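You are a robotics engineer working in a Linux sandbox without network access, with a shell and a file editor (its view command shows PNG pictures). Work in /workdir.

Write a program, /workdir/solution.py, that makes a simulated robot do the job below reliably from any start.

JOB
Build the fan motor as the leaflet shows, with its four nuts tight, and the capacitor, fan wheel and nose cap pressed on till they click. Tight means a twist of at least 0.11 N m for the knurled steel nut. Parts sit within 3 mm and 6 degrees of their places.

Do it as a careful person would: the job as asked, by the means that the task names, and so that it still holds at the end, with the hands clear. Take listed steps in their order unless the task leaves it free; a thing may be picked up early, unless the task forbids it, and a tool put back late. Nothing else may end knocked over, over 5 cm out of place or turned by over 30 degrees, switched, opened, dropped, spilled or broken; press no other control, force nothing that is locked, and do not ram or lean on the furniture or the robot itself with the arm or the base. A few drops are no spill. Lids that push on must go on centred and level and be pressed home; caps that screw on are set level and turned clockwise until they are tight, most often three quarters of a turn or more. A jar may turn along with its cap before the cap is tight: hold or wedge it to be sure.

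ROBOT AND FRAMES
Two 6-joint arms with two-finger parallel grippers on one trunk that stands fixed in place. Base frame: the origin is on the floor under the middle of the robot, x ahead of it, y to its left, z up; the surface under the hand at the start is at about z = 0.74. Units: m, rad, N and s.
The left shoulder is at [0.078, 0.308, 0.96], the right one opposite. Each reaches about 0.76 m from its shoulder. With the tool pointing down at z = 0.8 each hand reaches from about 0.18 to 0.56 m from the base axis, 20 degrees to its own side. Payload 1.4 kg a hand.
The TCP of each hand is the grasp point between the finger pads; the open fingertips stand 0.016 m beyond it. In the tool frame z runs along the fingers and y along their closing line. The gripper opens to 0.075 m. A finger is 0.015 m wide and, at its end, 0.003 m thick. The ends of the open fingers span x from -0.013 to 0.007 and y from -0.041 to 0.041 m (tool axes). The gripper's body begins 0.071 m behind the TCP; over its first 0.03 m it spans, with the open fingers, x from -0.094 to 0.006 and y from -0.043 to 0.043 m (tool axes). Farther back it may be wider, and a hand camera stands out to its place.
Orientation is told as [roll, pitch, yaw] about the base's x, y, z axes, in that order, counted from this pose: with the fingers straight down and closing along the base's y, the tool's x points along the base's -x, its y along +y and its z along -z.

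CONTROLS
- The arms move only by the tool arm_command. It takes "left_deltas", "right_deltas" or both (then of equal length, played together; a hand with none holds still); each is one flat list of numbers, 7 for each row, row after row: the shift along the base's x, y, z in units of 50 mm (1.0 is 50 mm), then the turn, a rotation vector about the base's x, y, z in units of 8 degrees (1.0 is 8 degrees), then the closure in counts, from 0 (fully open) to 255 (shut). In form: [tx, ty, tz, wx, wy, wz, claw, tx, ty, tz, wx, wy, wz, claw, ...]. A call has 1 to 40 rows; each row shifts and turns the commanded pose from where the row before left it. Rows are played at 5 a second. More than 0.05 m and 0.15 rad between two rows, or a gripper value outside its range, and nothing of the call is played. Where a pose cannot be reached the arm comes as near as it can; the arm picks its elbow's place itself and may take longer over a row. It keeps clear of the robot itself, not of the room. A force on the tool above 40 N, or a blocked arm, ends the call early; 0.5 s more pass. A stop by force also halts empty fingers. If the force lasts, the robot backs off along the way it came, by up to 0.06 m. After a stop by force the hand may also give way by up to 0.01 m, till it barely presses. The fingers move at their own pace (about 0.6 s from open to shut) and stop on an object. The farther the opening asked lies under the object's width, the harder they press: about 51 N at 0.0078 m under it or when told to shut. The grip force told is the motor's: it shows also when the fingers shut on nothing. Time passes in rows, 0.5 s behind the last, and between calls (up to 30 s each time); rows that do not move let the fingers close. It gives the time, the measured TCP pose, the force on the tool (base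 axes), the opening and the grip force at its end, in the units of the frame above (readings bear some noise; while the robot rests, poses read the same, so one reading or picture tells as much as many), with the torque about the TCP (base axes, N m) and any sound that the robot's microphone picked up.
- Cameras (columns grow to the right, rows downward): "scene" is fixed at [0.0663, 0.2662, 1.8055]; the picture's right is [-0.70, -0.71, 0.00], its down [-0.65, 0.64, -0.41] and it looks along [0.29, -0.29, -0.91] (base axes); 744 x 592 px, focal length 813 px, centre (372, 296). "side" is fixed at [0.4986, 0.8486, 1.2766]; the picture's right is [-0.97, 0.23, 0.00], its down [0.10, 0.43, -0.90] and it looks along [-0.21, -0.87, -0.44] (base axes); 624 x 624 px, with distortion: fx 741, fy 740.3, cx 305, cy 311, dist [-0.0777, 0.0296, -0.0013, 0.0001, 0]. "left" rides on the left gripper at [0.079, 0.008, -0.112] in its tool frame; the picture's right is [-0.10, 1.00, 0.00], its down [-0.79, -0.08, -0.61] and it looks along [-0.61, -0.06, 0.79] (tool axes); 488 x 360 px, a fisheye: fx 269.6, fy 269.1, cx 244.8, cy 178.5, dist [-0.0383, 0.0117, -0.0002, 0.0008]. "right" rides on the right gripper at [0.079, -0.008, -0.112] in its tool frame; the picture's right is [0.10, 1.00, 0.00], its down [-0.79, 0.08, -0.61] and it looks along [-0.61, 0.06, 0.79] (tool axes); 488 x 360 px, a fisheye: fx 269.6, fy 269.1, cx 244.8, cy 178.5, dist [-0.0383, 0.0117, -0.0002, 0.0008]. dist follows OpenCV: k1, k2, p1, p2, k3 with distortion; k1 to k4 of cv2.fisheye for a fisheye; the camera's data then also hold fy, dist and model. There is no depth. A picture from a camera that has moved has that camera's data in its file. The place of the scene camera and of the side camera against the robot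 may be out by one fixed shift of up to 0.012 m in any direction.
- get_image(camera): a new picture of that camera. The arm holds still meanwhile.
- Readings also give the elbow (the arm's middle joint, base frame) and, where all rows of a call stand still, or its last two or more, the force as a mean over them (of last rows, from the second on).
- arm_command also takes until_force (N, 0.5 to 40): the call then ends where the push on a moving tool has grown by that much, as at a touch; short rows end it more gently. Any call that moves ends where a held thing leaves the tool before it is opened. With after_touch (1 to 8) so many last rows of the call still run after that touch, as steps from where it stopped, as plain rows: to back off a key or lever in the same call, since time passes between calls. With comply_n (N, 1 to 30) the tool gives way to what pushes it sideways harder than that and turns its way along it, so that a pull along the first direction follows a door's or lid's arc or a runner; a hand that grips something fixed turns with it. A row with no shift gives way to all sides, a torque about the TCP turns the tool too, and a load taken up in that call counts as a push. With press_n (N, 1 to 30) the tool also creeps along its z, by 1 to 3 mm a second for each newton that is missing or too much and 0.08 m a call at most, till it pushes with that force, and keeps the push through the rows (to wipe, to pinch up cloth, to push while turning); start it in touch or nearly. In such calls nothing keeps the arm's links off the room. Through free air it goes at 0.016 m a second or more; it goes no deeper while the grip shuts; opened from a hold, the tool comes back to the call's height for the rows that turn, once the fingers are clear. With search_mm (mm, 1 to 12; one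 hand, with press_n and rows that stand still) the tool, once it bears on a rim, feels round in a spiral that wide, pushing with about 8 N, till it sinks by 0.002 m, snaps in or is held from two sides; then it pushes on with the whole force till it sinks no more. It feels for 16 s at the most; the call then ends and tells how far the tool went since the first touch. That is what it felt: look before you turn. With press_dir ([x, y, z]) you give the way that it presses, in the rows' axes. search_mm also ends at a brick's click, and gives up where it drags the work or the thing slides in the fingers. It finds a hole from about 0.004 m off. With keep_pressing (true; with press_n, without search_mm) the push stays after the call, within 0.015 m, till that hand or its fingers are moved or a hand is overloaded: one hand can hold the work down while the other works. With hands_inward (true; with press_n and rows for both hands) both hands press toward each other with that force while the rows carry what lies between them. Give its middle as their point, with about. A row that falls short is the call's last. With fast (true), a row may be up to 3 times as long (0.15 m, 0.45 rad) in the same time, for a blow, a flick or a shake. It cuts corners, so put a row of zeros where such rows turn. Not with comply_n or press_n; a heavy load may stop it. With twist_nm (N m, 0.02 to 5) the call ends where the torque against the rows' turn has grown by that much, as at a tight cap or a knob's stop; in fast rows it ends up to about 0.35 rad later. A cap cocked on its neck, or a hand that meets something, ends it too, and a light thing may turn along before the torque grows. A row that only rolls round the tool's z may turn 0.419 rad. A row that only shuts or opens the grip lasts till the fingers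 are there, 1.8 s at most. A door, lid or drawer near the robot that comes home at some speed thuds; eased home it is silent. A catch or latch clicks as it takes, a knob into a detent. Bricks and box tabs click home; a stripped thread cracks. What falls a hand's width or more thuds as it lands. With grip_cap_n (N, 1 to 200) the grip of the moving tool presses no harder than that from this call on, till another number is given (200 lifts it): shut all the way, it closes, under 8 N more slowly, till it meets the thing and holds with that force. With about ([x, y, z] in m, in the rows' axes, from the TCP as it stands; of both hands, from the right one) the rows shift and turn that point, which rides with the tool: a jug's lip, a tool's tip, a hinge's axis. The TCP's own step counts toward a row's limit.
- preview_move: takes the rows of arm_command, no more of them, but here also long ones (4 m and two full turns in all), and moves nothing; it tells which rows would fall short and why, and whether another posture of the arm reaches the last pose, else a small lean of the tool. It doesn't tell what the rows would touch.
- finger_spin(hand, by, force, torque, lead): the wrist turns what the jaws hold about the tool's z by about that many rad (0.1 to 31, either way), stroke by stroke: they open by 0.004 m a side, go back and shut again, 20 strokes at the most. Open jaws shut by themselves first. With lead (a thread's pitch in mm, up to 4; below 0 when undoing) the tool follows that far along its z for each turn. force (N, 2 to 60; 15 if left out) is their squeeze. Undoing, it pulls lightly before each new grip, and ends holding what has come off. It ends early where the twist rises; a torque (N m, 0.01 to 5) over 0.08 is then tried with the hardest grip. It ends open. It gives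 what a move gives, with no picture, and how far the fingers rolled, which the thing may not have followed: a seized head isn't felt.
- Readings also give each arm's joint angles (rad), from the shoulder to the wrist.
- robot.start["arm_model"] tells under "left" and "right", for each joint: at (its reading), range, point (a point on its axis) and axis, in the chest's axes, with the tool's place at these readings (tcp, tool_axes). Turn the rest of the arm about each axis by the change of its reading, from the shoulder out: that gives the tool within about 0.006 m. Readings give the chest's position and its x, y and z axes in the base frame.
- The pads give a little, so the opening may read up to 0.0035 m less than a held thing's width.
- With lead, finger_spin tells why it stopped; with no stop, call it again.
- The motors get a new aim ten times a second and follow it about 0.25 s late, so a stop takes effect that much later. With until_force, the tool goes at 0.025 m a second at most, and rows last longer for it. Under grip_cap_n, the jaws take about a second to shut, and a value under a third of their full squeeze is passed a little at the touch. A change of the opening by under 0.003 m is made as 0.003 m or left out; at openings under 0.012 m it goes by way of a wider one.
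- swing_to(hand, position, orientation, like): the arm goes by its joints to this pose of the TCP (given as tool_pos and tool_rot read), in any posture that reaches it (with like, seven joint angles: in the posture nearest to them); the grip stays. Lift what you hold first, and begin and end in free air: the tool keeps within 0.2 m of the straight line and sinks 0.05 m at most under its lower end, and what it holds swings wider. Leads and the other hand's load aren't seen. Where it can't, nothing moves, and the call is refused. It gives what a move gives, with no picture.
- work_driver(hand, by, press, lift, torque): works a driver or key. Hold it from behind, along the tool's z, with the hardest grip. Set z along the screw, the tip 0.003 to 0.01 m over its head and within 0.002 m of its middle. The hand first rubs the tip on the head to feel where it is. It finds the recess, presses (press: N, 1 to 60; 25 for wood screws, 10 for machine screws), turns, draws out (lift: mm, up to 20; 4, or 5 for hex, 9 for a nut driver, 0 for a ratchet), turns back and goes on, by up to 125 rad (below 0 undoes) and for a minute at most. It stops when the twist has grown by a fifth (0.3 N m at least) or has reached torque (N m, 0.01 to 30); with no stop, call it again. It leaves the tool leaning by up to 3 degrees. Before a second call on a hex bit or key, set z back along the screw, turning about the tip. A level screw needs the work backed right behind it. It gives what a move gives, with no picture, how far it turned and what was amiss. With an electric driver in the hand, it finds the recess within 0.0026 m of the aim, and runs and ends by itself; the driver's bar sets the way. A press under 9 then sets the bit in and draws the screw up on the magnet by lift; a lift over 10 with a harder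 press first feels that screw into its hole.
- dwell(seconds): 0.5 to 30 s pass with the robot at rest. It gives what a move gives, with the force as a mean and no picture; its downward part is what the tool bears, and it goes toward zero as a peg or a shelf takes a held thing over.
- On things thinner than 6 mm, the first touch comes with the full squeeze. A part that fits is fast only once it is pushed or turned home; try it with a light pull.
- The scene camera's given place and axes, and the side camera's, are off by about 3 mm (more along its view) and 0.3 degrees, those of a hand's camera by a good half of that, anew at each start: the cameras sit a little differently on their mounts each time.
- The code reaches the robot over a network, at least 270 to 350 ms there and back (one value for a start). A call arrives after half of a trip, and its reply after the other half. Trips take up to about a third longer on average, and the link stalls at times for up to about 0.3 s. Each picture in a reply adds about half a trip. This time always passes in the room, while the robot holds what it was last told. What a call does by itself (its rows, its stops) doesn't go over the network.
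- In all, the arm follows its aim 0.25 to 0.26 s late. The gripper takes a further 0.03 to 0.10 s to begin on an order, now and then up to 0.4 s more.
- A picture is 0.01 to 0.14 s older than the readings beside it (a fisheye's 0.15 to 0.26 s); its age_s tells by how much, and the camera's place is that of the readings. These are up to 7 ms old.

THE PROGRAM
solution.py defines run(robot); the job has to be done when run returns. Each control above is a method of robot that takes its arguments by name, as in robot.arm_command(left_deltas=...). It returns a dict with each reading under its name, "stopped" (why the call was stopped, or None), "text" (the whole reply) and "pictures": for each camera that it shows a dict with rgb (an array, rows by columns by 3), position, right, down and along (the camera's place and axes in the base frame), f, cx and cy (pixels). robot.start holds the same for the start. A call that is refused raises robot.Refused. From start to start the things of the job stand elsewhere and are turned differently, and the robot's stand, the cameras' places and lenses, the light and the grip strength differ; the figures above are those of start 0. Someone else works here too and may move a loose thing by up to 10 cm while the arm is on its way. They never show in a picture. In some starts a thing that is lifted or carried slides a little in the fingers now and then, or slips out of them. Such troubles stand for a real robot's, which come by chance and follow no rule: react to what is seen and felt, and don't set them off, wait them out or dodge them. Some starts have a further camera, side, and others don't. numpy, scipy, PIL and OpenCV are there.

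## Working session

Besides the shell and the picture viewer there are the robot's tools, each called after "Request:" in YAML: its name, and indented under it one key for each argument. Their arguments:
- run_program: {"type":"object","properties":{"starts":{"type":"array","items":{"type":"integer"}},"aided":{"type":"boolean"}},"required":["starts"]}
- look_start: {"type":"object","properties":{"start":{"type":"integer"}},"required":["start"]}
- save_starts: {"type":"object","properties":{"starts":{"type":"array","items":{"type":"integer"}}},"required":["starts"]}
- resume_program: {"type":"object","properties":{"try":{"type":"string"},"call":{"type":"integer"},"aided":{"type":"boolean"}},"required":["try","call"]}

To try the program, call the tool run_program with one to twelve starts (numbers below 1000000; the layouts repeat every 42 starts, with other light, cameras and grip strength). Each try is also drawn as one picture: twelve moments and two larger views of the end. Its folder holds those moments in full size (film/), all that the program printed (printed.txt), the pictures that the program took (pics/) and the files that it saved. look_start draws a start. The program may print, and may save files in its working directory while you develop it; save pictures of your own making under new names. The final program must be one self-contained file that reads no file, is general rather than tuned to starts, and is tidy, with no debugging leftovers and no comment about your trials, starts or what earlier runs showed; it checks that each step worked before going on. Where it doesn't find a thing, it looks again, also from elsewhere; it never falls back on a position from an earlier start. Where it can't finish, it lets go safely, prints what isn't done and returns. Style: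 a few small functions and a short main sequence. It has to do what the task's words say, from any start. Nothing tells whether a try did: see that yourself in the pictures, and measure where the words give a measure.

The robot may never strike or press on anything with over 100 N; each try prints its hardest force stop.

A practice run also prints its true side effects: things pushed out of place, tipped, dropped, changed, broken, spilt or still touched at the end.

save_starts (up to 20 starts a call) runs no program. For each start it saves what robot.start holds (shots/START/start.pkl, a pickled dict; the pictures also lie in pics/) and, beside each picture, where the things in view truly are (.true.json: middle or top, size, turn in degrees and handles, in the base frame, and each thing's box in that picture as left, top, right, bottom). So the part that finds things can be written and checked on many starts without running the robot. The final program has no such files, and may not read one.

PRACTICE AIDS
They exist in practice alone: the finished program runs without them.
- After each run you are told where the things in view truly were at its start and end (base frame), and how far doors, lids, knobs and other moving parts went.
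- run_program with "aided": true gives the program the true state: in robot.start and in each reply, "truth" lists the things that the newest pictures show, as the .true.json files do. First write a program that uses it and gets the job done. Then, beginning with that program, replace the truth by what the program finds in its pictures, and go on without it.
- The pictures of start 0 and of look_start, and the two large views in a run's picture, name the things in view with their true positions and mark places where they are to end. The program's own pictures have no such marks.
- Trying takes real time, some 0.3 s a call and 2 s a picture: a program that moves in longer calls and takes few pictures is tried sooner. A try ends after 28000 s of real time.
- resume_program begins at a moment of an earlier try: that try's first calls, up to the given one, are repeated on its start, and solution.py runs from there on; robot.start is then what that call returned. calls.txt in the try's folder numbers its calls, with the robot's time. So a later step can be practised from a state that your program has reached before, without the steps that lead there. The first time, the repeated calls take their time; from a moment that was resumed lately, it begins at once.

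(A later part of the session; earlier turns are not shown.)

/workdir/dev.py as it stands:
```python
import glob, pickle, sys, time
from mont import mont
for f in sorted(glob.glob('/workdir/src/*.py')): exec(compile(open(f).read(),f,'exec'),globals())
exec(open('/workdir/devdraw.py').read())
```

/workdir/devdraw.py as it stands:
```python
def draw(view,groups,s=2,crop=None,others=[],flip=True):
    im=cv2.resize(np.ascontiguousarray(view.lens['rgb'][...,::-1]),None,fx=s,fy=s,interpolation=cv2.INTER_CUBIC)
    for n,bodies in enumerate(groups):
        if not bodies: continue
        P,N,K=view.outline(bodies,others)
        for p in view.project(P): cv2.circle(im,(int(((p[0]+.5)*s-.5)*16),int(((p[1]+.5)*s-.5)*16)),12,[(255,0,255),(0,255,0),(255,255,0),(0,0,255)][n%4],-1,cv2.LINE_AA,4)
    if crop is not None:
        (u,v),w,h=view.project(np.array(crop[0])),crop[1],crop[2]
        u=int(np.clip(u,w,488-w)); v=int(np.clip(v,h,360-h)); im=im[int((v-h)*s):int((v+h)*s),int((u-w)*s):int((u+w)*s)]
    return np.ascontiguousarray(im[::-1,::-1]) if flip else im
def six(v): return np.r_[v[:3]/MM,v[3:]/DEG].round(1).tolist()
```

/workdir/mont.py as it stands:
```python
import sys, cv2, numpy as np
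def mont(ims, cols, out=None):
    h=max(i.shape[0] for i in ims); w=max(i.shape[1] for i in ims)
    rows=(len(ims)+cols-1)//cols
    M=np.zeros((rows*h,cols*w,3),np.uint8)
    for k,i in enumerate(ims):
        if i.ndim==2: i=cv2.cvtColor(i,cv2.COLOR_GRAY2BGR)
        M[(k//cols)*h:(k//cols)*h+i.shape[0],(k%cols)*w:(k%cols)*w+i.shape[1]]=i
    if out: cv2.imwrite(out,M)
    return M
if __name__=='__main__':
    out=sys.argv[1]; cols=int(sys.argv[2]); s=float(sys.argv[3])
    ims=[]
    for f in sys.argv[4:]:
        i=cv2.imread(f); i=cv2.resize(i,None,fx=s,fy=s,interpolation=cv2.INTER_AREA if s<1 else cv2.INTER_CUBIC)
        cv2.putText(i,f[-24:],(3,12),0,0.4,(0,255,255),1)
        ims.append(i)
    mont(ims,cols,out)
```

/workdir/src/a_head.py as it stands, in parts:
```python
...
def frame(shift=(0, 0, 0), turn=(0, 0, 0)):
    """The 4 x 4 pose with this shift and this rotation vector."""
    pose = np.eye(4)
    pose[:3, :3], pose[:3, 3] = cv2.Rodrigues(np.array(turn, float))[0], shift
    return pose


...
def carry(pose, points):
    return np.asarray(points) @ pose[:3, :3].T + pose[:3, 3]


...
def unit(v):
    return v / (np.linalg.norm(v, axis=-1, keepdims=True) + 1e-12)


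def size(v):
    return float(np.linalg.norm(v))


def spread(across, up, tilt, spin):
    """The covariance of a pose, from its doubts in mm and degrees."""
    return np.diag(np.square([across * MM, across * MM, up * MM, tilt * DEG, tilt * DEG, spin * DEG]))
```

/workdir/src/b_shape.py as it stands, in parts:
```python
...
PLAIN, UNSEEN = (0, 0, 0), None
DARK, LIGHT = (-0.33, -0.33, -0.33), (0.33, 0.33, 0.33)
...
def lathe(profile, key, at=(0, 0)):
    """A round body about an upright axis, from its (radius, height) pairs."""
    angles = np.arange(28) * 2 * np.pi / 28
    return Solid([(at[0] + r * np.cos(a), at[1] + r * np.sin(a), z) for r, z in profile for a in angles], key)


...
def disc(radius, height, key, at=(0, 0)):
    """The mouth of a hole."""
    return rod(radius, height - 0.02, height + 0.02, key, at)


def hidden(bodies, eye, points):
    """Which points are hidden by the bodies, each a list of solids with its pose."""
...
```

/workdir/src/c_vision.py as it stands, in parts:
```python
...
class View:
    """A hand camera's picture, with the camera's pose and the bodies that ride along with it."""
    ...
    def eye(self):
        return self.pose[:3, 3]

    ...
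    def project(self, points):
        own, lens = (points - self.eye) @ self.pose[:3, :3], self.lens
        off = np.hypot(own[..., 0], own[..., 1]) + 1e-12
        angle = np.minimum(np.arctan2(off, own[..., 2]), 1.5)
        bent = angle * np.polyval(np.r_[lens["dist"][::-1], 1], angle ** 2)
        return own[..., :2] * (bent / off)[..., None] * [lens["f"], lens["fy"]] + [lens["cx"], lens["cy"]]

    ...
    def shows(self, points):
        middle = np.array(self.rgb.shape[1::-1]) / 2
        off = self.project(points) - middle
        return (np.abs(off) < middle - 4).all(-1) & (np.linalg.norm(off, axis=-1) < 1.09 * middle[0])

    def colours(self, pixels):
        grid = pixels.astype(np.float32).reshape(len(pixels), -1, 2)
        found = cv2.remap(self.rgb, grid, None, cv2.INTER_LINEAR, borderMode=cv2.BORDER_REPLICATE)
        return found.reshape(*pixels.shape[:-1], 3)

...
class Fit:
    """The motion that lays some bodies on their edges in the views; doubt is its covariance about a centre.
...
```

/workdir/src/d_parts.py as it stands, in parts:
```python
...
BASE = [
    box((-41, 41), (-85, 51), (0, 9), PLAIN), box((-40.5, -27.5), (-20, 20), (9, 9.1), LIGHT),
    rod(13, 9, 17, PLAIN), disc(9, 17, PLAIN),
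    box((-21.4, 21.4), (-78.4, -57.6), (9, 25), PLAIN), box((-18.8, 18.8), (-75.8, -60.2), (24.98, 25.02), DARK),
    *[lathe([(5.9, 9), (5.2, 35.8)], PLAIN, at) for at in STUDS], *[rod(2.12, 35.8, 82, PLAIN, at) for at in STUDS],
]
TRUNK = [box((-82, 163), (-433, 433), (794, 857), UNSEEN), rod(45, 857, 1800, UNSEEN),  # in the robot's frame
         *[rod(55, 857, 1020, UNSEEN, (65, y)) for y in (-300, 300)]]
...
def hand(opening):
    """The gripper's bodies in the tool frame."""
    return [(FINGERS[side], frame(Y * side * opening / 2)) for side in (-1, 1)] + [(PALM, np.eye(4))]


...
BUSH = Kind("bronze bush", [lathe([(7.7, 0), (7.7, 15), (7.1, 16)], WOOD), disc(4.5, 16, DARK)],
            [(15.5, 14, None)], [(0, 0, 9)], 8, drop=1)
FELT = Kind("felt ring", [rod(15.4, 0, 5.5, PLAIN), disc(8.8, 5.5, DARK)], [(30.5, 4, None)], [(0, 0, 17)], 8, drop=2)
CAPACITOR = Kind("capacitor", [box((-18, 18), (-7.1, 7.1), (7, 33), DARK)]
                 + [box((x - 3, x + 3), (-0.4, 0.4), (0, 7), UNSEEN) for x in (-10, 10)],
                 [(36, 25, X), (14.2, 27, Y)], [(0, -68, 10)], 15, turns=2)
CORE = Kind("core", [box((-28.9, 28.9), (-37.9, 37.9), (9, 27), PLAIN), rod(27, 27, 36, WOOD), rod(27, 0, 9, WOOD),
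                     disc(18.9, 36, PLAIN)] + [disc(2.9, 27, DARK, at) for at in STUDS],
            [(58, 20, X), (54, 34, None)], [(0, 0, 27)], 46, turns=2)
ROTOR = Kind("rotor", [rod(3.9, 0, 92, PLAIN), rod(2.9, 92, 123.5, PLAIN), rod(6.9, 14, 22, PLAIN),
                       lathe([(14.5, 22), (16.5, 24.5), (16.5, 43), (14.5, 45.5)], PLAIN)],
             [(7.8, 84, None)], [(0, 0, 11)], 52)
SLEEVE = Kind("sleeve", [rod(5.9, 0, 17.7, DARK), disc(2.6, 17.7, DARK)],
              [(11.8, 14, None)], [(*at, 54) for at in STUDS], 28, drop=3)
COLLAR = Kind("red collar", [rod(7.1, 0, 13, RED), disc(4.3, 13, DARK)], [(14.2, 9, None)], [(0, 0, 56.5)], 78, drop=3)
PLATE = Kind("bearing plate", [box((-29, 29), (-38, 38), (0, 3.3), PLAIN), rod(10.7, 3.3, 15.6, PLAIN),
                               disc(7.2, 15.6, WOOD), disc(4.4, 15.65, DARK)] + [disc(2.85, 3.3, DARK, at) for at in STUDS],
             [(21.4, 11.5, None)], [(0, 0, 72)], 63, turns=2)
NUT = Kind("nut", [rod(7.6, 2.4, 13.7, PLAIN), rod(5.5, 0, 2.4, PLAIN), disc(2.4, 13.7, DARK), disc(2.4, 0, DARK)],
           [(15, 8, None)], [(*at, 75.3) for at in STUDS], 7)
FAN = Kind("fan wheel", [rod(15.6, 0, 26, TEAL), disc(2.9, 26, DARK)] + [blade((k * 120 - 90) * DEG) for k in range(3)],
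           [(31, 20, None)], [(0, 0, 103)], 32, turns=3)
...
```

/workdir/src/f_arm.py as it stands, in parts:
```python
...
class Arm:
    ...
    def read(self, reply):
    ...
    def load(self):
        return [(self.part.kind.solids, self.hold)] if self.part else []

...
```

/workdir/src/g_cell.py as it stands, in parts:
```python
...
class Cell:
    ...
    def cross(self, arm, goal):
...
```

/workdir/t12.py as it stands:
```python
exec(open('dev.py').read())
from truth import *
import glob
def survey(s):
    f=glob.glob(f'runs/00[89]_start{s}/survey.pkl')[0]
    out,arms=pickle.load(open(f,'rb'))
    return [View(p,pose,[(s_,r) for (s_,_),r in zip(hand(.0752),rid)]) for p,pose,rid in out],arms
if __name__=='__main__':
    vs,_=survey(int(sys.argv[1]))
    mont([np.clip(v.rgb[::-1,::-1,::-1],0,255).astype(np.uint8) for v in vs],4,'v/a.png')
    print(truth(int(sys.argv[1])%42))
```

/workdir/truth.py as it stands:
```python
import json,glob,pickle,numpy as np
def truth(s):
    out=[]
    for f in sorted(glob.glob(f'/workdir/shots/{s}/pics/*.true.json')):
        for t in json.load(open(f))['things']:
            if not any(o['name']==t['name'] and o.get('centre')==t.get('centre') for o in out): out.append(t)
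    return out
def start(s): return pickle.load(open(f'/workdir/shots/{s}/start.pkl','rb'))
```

View /workdir/v/a.png

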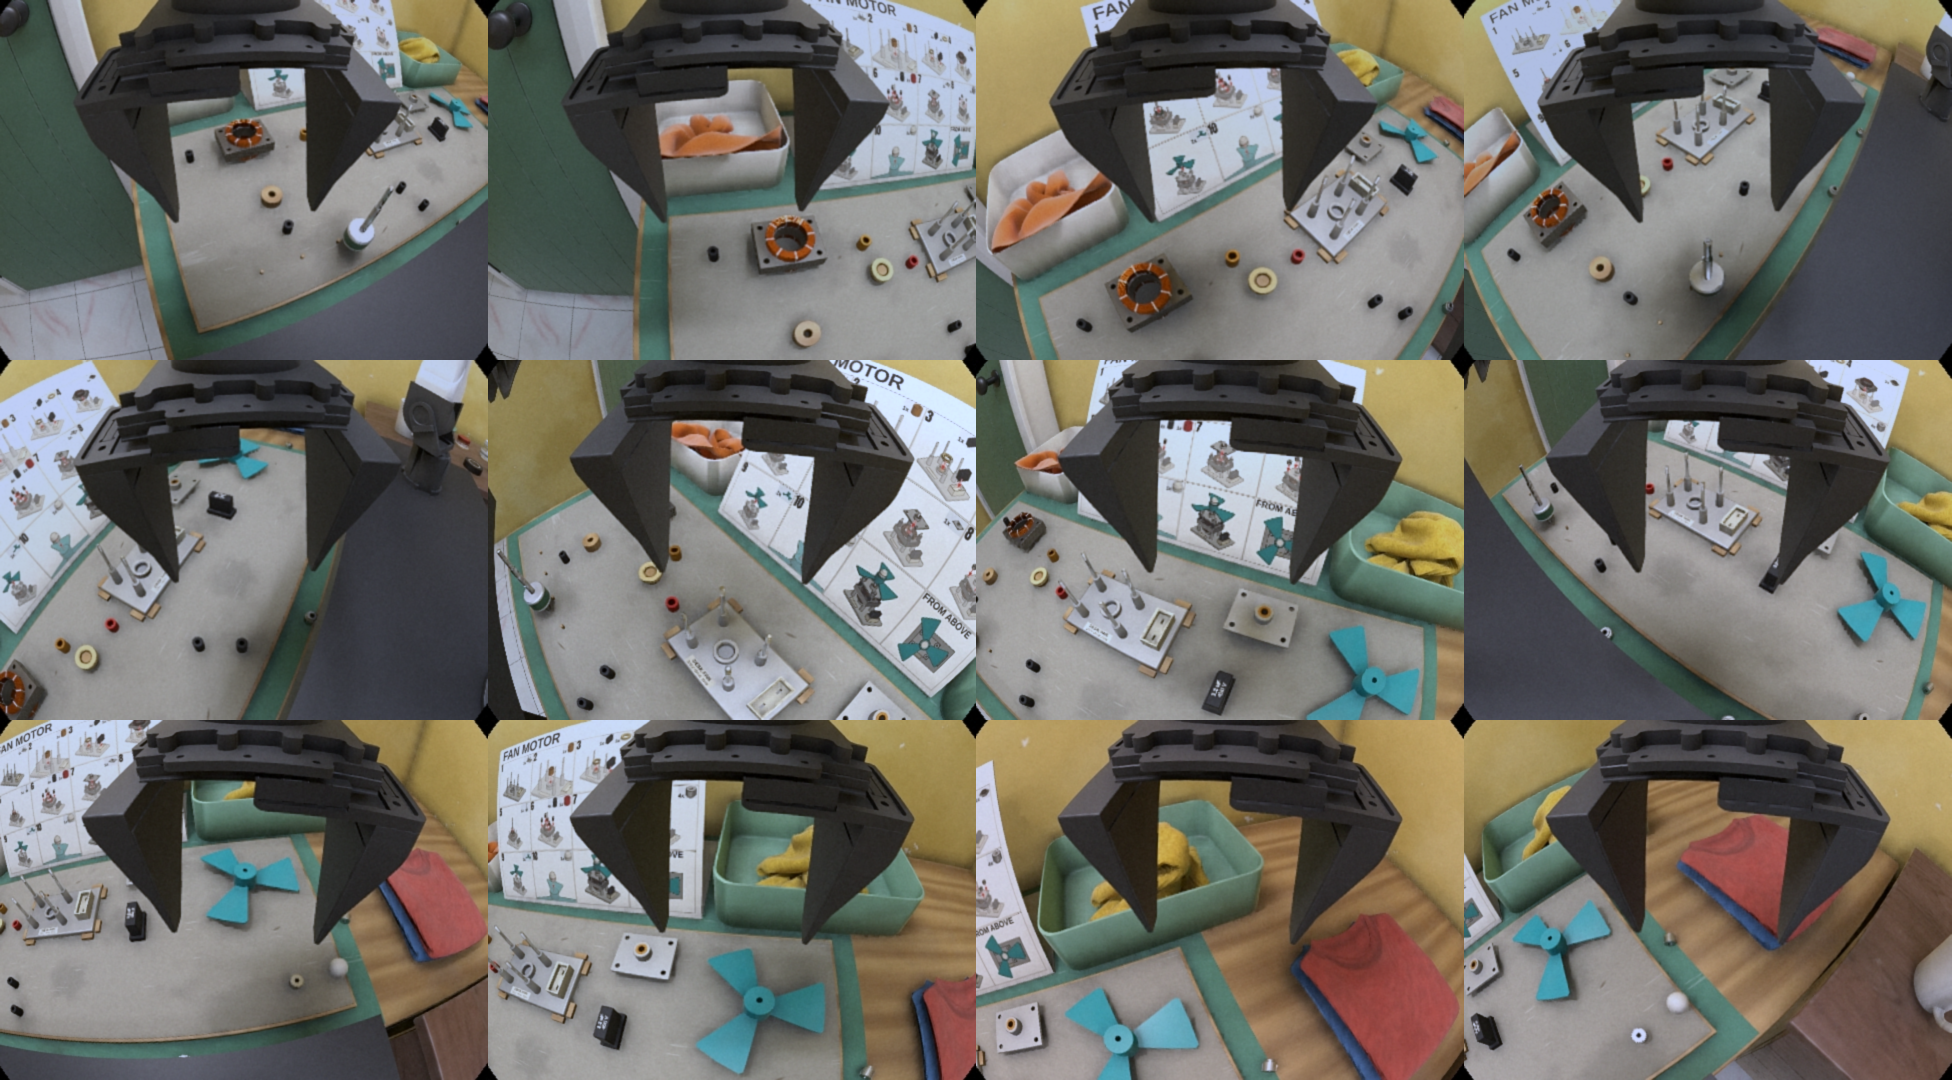

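```bash
cd /workdir && cat > t13.py <<'E'
exec(open('t12.py').read().split("if __name__")[0])
import warnings; warnings.simplefilter('ignore')
def bench_of(s):
    f=[t for t in truth(s%42) if 'felt' in t['name']][0]['centre']; return np.array([f[0]+.01,f[1]-.14,.751])
def ortho(vs,arms,h,known,step=.0015):
    G=np.mgrid[-.27:.135:step,-.52:.43:step]; P=np.c_[G[0].ravel(),G[1].ravel(),np.full(G[0].size,h)]
    out=[];W=[]
    for v in vs:
        ok=v.shows(P)&(np.linalg.norm(P-v.eye,axis=1)<.42); ok[ok]=~hidden(v.hand+known+[(TRUNK,arms[0][0])],v.eye,P[ok])
        c=v.colours(v.project(P).reshape(*G[0].shape,2)); c[~ok.reshape(G[0].shape)]=np.nan; out.append(c)
    return np.array(out)
if __name__=='__main__':
    ims=[]
    for s in map(int,sys.argv[1:]):
        vs,arms=survey(s); t=time.time()
        O=ortho(vs,arms,.006,[(BASE,np.eye(4))]); print(time.time()-t)
        M=np.nan_to_num(np.nanmedian(O,0)); ims.append(np.clip(M[::-1,::-1,::-1],0,255).astype(np.uint8))
    mont(ims,3,'v/a.png')
E
python3 t13.py 30 45 48 49 57 58 60 61 67 70 73 78
```

```text
4.456830263137817
3.3849732875823975
4.5324647426605225
3.6609086990356445
3.216917037963867
3.630345344543457
3.6381313800811768
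3.378112316131592
3.5804364681243896
3.0413265228271484
2.974372625350952
3.47259259223938
```

View /workdir/v/a.png

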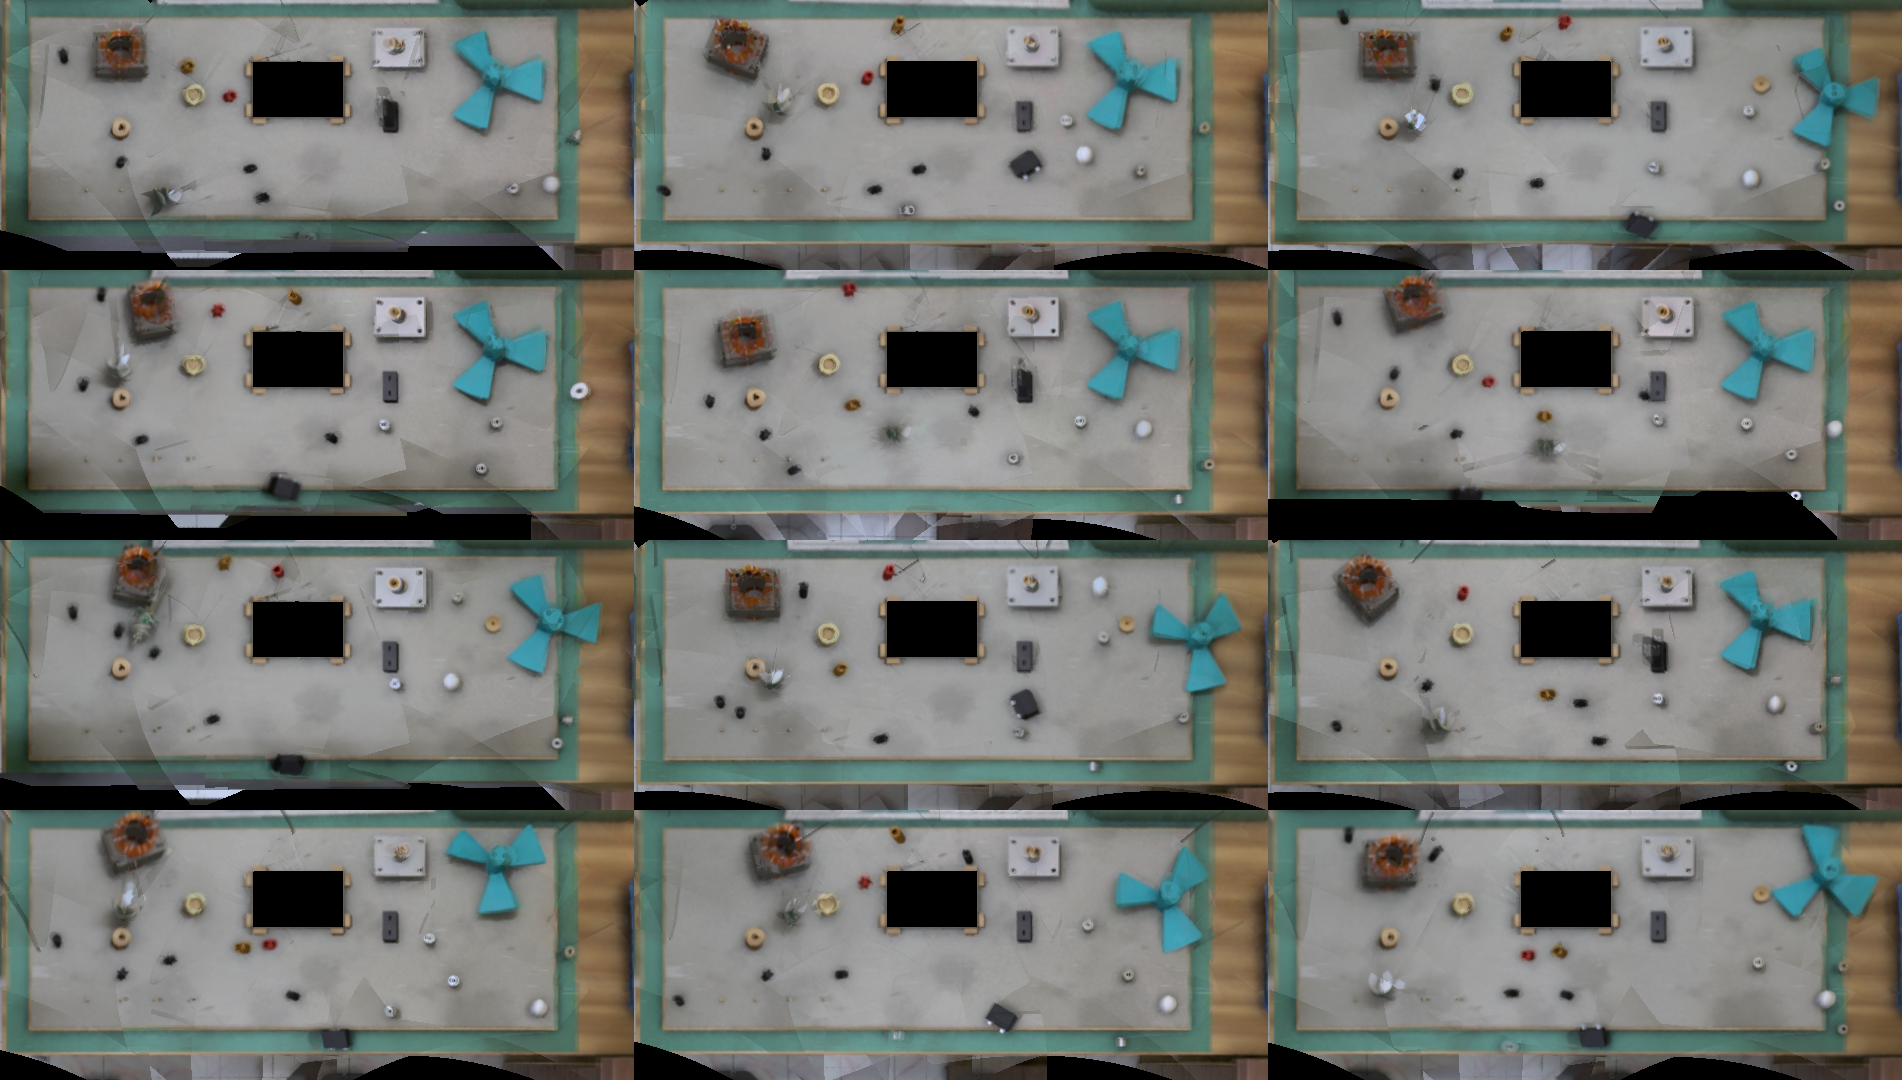

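```bash
cd /workdir && cat > t14.py <<'E'
exec(open('t13.py').read().split("if __name__")[0])
def px(u,v,k): # from the montage
    u-=634*(k%3); v-=270*(k//3); return np.array([-.27+(269-v)*.0015,-.52+(633-u)*.0015,.006])
def crops(s,p,n=3,w=30,z=4):
    vs,_=survey(s); c=[]
    for v in vs:
        if v.shows(p[None])[0] and not hidden(v.hand,v.eye,p[None])[0]: c.append((size(p-v.eye),v))
    return [draw(v,[],z,(p,w,w)) for _,v in sorted(c,key=lambda c:c[0])[:n]]
if __name__=='__main__':
    ims=[]
    ims+=crops(49,px(579,391,3)-Z*.006,4)+crops(45,px(1084,154,1),4)+crops(45,px(1025,163,1),4)+crops(48,px(1640,224,2)-Z*.005,2)+crops(70,px(336,1038,9)-Z*.005,2)
    ims+=crops(30,px(576,135,0)-Z*.011,3)+crops(49,px(496,423,3),3)+crops(78,px(1768,945,11),0)+crops(45,px(778,100,1)+Z*.03,2,30)
    mont(ims,8,'v/a.png')
E
python3 t14.py
```

```text
Traceback (most recent call last):
  File "/workdir/t14.py", line 1, in <module>
    exec(open('t13.py').read().split("if __name__")[0])
    ~~~~^^^^^^^^^^^^^^^^^^^^^^^^^^^^^^^^^^^^^^^^^^^^^^^
  File "<string>", line 1
    exec(open('t12.py').read().split("
                                     ^
SyntaxError: unterminated string literal (detected at line 1)
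```

View /workdir/v/a.png

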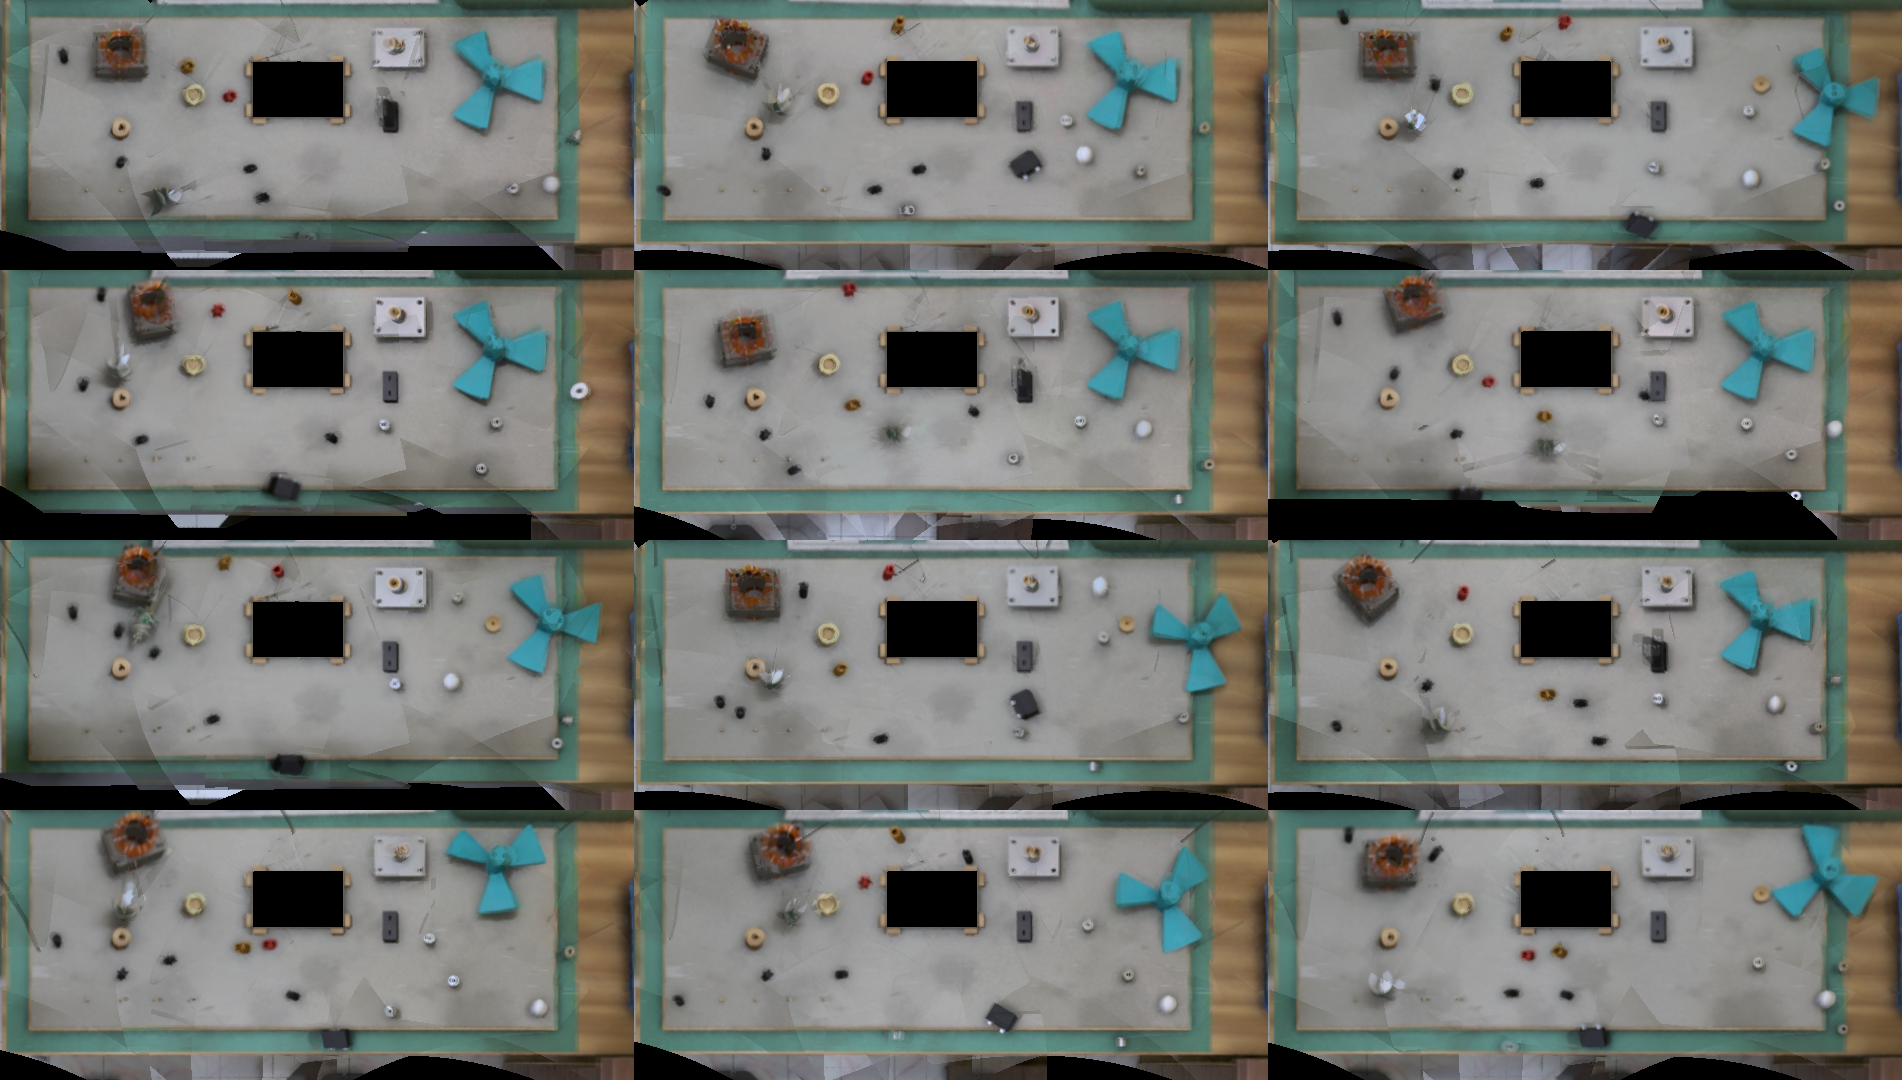

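```bash
cd /workdir && cat >> dev.py <<'E'
from truth import *
import warnings; warnings.simplefilter('ignore')
SURVEYS=[30,45,48,49,57,58,60,61,67,70,73,78,83]
def survey(s):
    f=glob.glob(f'runs/00[89]_start{s}/survey.pkl')[0]
    out,arms=pickle.load(open(f,'rb'))
    return [View(p,pose,[(s_,r) for (s_,_),r in zip(hand(.0752),rid)]) for p,pose,rid in out],arms
def bench_of(s):
    f=[t for t in truth(s%42) if 'felt' in t['name']][0]['centre']; return np.array([f[0]+.01,f[1]-.14,.751])
def nearest(vs,p,n):
    c=[(size(p-v.eye),k) for k,v in enumerate(vs) if v.shows(p[None])[0] and not hidden(v.hand,v.eye,p[None])[0]]
    return [vs[k] for _,k in sorted(c)[:n]]
E
cat > t14.py <<'E'
exec(open('dev.py').read())
def px(u,v,k): # from the montage
    u-=634*(k%3); v-=270*(k//3); return np.array([-.27+(269-v)*.0015,-.52+(633-u)*.0015,.006])
def crops(s,p,n=3,w=30,z=4):
    return [draw(v,[],z,(p,w,w)) for v in nearest(survey(s)[0],p,n)]
ims=[]
ims+=crops(49,px(579,391,3)-Z*.006,4)+crops(45,px(1084,154,1),4)+crops(45,px(1025,163,1),4)+crops(48,px(1640,224,2)-Z*.005,2)+crops(70,px(336,1038,9)-Z*.005,2)
ims+=crops(30,px(576,135,0)-Z*.011,3)+crops(49,px(496,423,3),3)+crops(45,px(778,100,1)+Z*.03,2,30)
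mont(ims,8,'v/a.png')
E
python3 t14.py && echo ok
```

```text
ok
```

View /workdir/v/a.png

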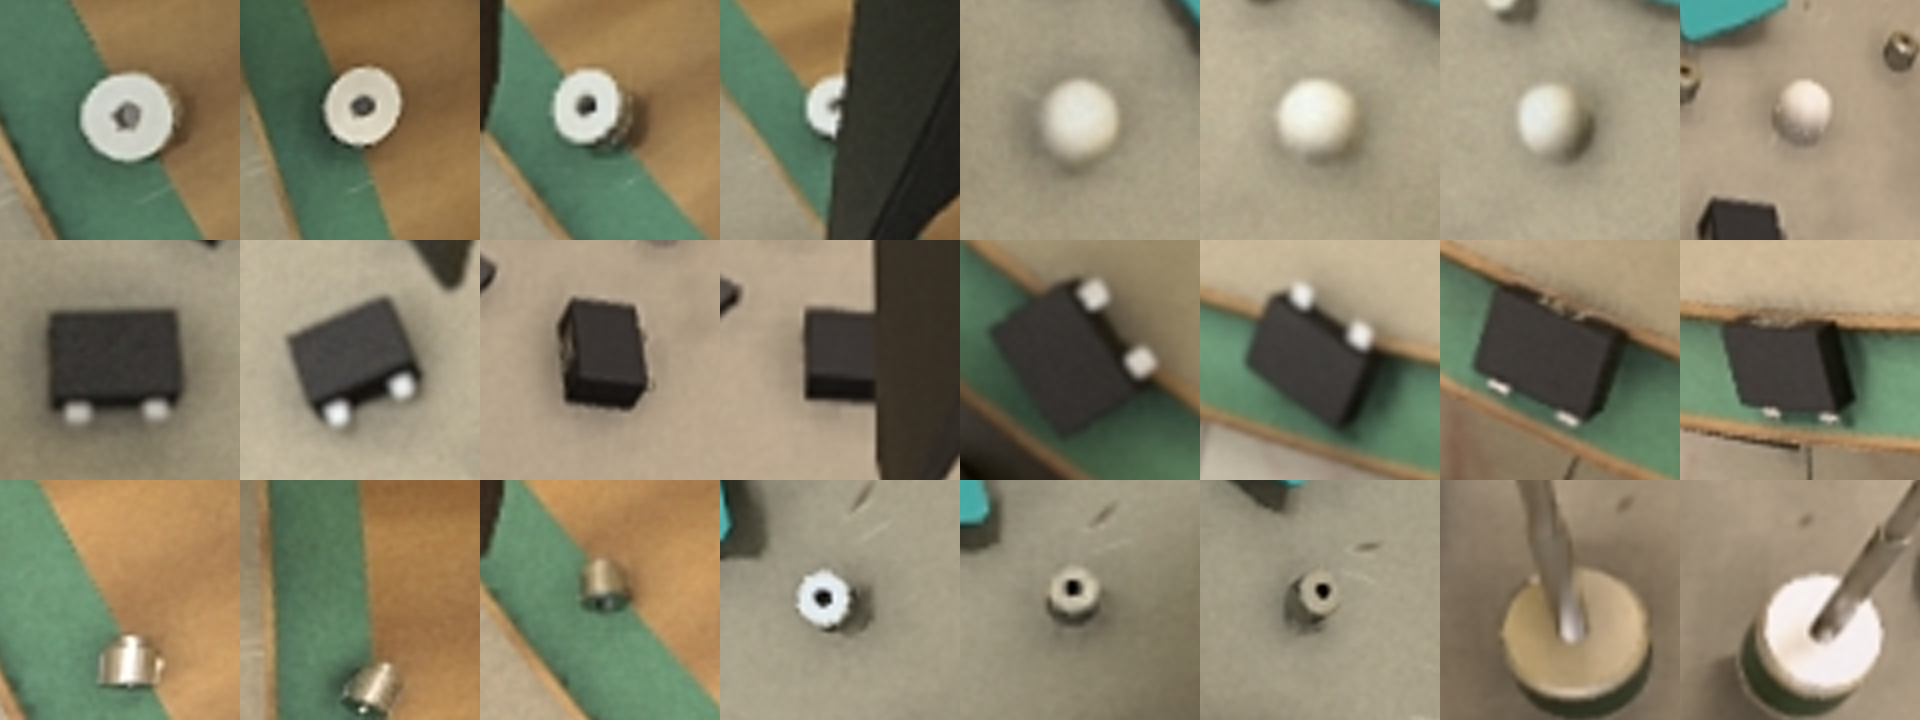

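```bash
cd /workdir && cat > t15.py <<'E'
exec(open('dev.py').read())
def px(u,v,k): # from the montage
    u-=634*(k%3); v-=270*(k//3); return np.array([-.27+(269-v)*.0015,-.52+(633-u)*.0015,.006])
print([(t['name'][:9],((np.array(t['centre'])-bench_of(49))*1000).round().tolist(),t['tilt']) for t in truth(7) if 'nut' in t['name']])
p=px(579,391,3); vs=nearest(survey(49)[0],p,3); print(p)
for r in (10.5,11,11.5,12,12.5):
    f=Fit(vs,[([disc(r,0,LIGHT),disc(2.9,0,DARK)],frame(p))],spread(4,8,3,1),p); print(r,f.quality,six(f.step))
cases=[(45,px(1084,154,1)),(48,px(1750,177,2)),(57,px(1143,428,4)),(60,px(451,681,6)),(61,px(1099,586,7)),(67,px(1775,703,8)),(73,px(1168,1003,10))]
data=[(nearest(survey(s)[0],p,6),p*[1,1,0]) for s,p in cases]
res=[]
for r in (11,11.5,12):
  for h0 in (2,6,10):
    for h in (16,18,20,22,24):
        a=np.linspace(0,1.45,7); sol=[lathe([(r,0)]+[(r*np.cos(t),h0+(h-h0)*np.sin(t)) for t in a],PLAIN)]
        q=[Fit(vs,[(sol,frame(p))],spread(3,.1,.1,.1),p,tries=60).quality for vs,p in data]; res.append((np.mean(q).round(3),r,h0,h))
print(sorted(res)[::-1][:10])
E
time python3 t15.py
```

```text
[('knurled s', [-101.0, -148.0, 7.0], 0), ('knurled s', [-222.0, -198.0, -4.0], 180), ('knurled s', [-165.0, -291.0, 7.0], 0), ('knurled s', [-97.0, -313.0, 7.0], 0)]
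[-0.048 -0.439  0.006]
10.5 0.3794874266118047 [0.2, -0.6, 3.5, 1.1, -1.3, -0.0]
11 0.35507600191653976 [1.3, -2.8, -1.4, -1.3, -1.4, -0.0]
11.5 0.4458014460197057 [1.3, -3.1, -1.0, -0.4, -1.0, 0.0]
12 0.4926670498755088 [2.0, -4.9, -8.4, -3.1, -1.1, 0.0]
12.5 0.5228035018241184 [1.9, -4.4, -5.8, -0.4, -0.7, -0.0]
[(np.float64(0.528), 11, 10, 22), (np.float64(0.509), 11.5, 6, 22), (np.float64(0.498), 11.5, 10, 20), (np.float64(0.495), 11, 10, 20), (np.float64(0.492), 11.5, 10, 22), (np.float64(0.491), 12, 2, 22), (np.float64(0.488), 11, 6, 24), (np.float64(0.485), 11, 6, 22), (np.float64(0.483), 11.5, 6, 24), (np.float64(0.482), 12, 6, 22)]
real	0m38.432s
user	0m38.352s
sys	0m0.217s
```

```bash
cd /workdir && cat > t15.py <<'E'
exec(open('dev.py').read())
def px(u,v,k): # from the montage
    u-=634*(k%3); v-=270*(k//3); return np.array([-.27+(269-v)*.0015,-.52+(633-u)*.0015,.006])
p=px(579,391,3); vs=nearest(survey(49)[0],p,3); ims=[]
A=np.zeros((3,3));b=np.zeros(3)
for v in vs:
    f=Fit([v],[([disc(11.5,0,LIGHT),disc(2.9,0,DARK)],frame(p))],spread(6,8,1,1),p); q=carry(f.motion,p); print(f.quality,q.round(4),size(q-v.eye))
    d=unit(q-v.eye); M=np.eye(3)-np.outer(d,d); A+=M; b+=M@v.eye
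    ims.append(draw(v,[[([disc(11.5,0,LIGHT),disc(2.9,0,DARK)],frame(q))]],6,(p,25,25)))
q=np.linalg.solve(A,b); print(q,[size(q-v.eye) for v in vs],[size(np.cross(unit(q-v.eye),Z)) for v in vs])
a=np.linspace(0,1.45,7); sol=[lathe([(11.5,0)]+[(11.5*np.cos(t),8+(13.5)*np.sin(t)) for t in a],PLAIN)]
for s,p in [(57,px(1143,428,4)),(60,px(451,681,6)),(67,px(1775,703,8))]:
    vs=nearest(survey(s)[0],p,5); p=p*[1,1,0]; f=Fit(vs,[(sol,frame(p))],spread(3,.1,.1,.1),p)
    ims+=[draw(v,[[(sol,f.motion@frame(p))]],6,(p+Z*.01,25,25)) for v in (vs[0],vs[3],vs[-1])]
mont(ims,6,'v/a.png')
E
time python3 t15.py
```

```text
0.895022894285389 [-0.0479 -0.4404  0.0137] 0.2787885434703709
0.5197588388956192 [-0.0478 -0.4351  0.0091] 0.3317719140474641
0.6636528789249757 [-0.0485 -0.4364  0.0074] 0.3437899950228294
[-0.04652459 -0.43976868  0.00326971] [0.28890637234370115, 0.339261644517745, 0.34895725945842887] [0.24145010570161896, 0.5586578845818837, 0.550024679268703]
real	0m4.072s
user	0m3.829s
sys	0m0.796s
```

View /workdir/v/a.png

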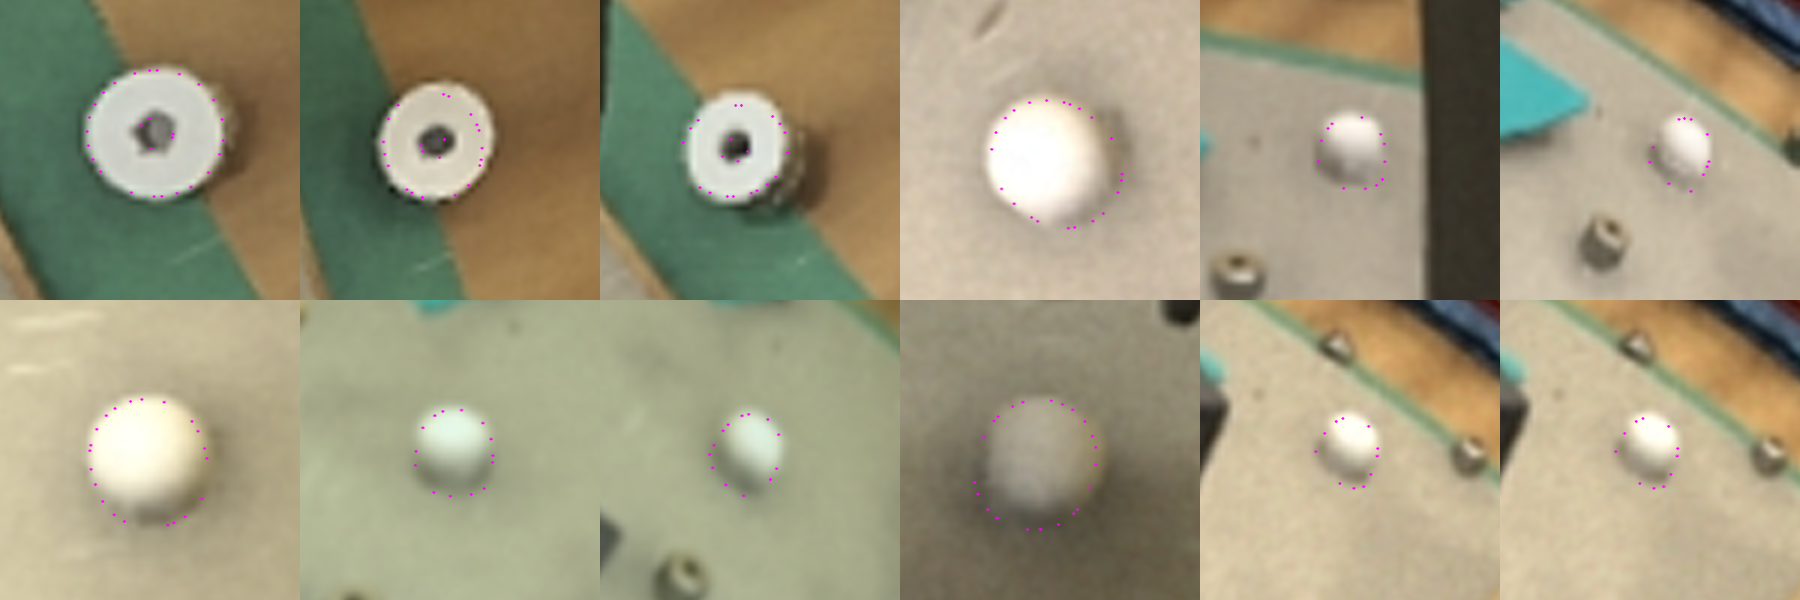

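```bash
cd /workdir && cat >> dev.py <<'E'
NAMES={'bush':BUSH,'felt':FELT,'core':CORE,'rotor':ROTOR,'collar':COLLAR,'sleeve':SLEEVE,'plate':PLATE,'nut':NUT,'capac':CAPACITOR,'fan':FAN}
def true_parts(s):
    return [([k for n,k in NAMES.items() if n in t['name']][0],np.array(t['centre'])-bench_of(s),t['tilt'],t['yaw']) for t in truth(s%42)]
E
cat > t16.py <<'E'
exec(open('dev.py').read())
C={}
for s in SURVEYS:
    vs,_=survey(s)
    for k,p,tilt,yaw in true_parts(s):
        p=p+{CORE:np.array([.023,0,.014]),ROTOR:-Z*.028,FAN:Z*.005}.get(k,0)
        c=[v.colours(v.project(p[None]))[0] for v in nearest(vs,p,5)]
        if c: C.setdefault(k.name,[]).append(np.median(c,0))
for k,c in C.items(): print(k,len(c),np.percentile(c,[10,50,90],axis=0).round().tolist())
import collections
P=collections.defaultdict(list)
for s in range(42):
    for k,p,tilt,yaw in true_parts(s): P[k.name].append(p*1000)
for k,p in P.items(): print(k,len(p),np.min(p,0).round(),np.max(p,0).round())
print([(s,tilt,yaw,(p*1000).round().tolist()) for s in range(42) for k,p,tilt,yaw in true_parts(s) if k in (ROTOR,FAN) and tilt>2])
E
time python3 t16.py
```

```text
bronze bush 13 [[113.0, 80.0, 36.0], [123.0, 89.0, 42.0], [142.0, 105.0, 59.0]]
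felt ring 13 [[160.0, 137.0, 106.0], [167.0, 141.0, 111.0], [173.0, 147.0, 114.0]]
core 13 [[108.0, 60.0, 24.0], [121.0, 85.0, 52.0], [136.0, 112.0, 102.0]]
rotor 13 [[168.0, 173.0, 194.0], [179.0, 188.0, 207.0], [196.0, 205.0, 232.0]]
red collar 13 [[117.0, 44.0, 41.0], [130.0, 51.0, 50.0], [140.0, 53.0, 53.0]]
sleeve 52 [[26.0, 27.0, 28.0], [33.0, 33.0, 36.0], [44.0, 45.0, 50.0]]
bearing plate 13 [[133.0, 124.0, 85.0], [158.0, 133.0, 97.0], [167.0, 146.0, 129.0]]
nut 52 [[85.0, 88.0, 88.0], [133.0, 134.0, 136.0], [174.0, 181.0, 191.0]]
capacitor 13 [[29.0, 29.0, 28.0], [48.0, 48.0, 54.0], [54.0, 55.0, 62.0]]
fan wheel 13 [[54.0, 130.0, 143.0], [61.0, 151.0, 166.0], [67.0, 157.0, 175.0]]
bronze bush 42 [-98. -47.   8.] [106. 168.   8.]
felt ring 42 [-10. 140.  11.] [-10. 140.  11.]
core 42 [-168.   -7.   18.] [ 86. 280.  18.]
rotor 42 [-171.  -15.   17.] [ 27. 280.  62.]
red collar 42 [-99. -15.   6.] [105. 166.   6.]
sleeve 168 [-192. -135.   -2.] [107. 400.   9.]
bearing plate 42 [  60. -170.   18.] [  60. -170.   18.]
nut 168 [-223. -442.   -4.] [ 98. 100.   7.]
capacitor 42 [-211. -170.    0.] [  9. 128.  19.]
fan wheel 42 [ -36. -423.   11.] [  42. -294.   19.]
[(0, 5, 81.0, [16.0, -322.0, 19.0]), (1, 4, -80.0, [-15.0, -349.0, 15.0]), (2, 4, 91.0, [12.0, -374.0, 15.0]), (6, 9, -87.0, [-11.0, -423.0, 11.0]), (8, 4, 26.0, [8.0, -328.0, 19.0]), (11, 5, 91.0, [7.0, -339.0, 17.0]), (18, 90, -118.0, [27.0, 203.0, 17.0]), (19, 8, 71.0, [-12.0, -409.0, 13.0]), (22, 4, 104.0, [23.0, -331.0, 16.0]), (23, 7, 4.0, [27.0, -344.0, 17.0]), (24, 3, 176.0, [30.0, -337.0, 15.0]), (26, 4, 109.0, [-6.0, -384.0, 14.0]), (28, 5, -180.0, [42.0, -315.0, 17.0]), (29, 3, -7.0, [12.0, -368.0, 15.0]), (31, 5, 82.0, [1.0, -360.0, 15.0]), (37, 4, 85.0, [-16.0, -294.0, 15.0]), (38, 5, -89.0, [10.0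, -338.0, 18.0]), (40, 4, 6.0, [27.0, -391.0, 14.0])]
real	0m8.776s
user	0m8.340s
sys	0m0.414s
```

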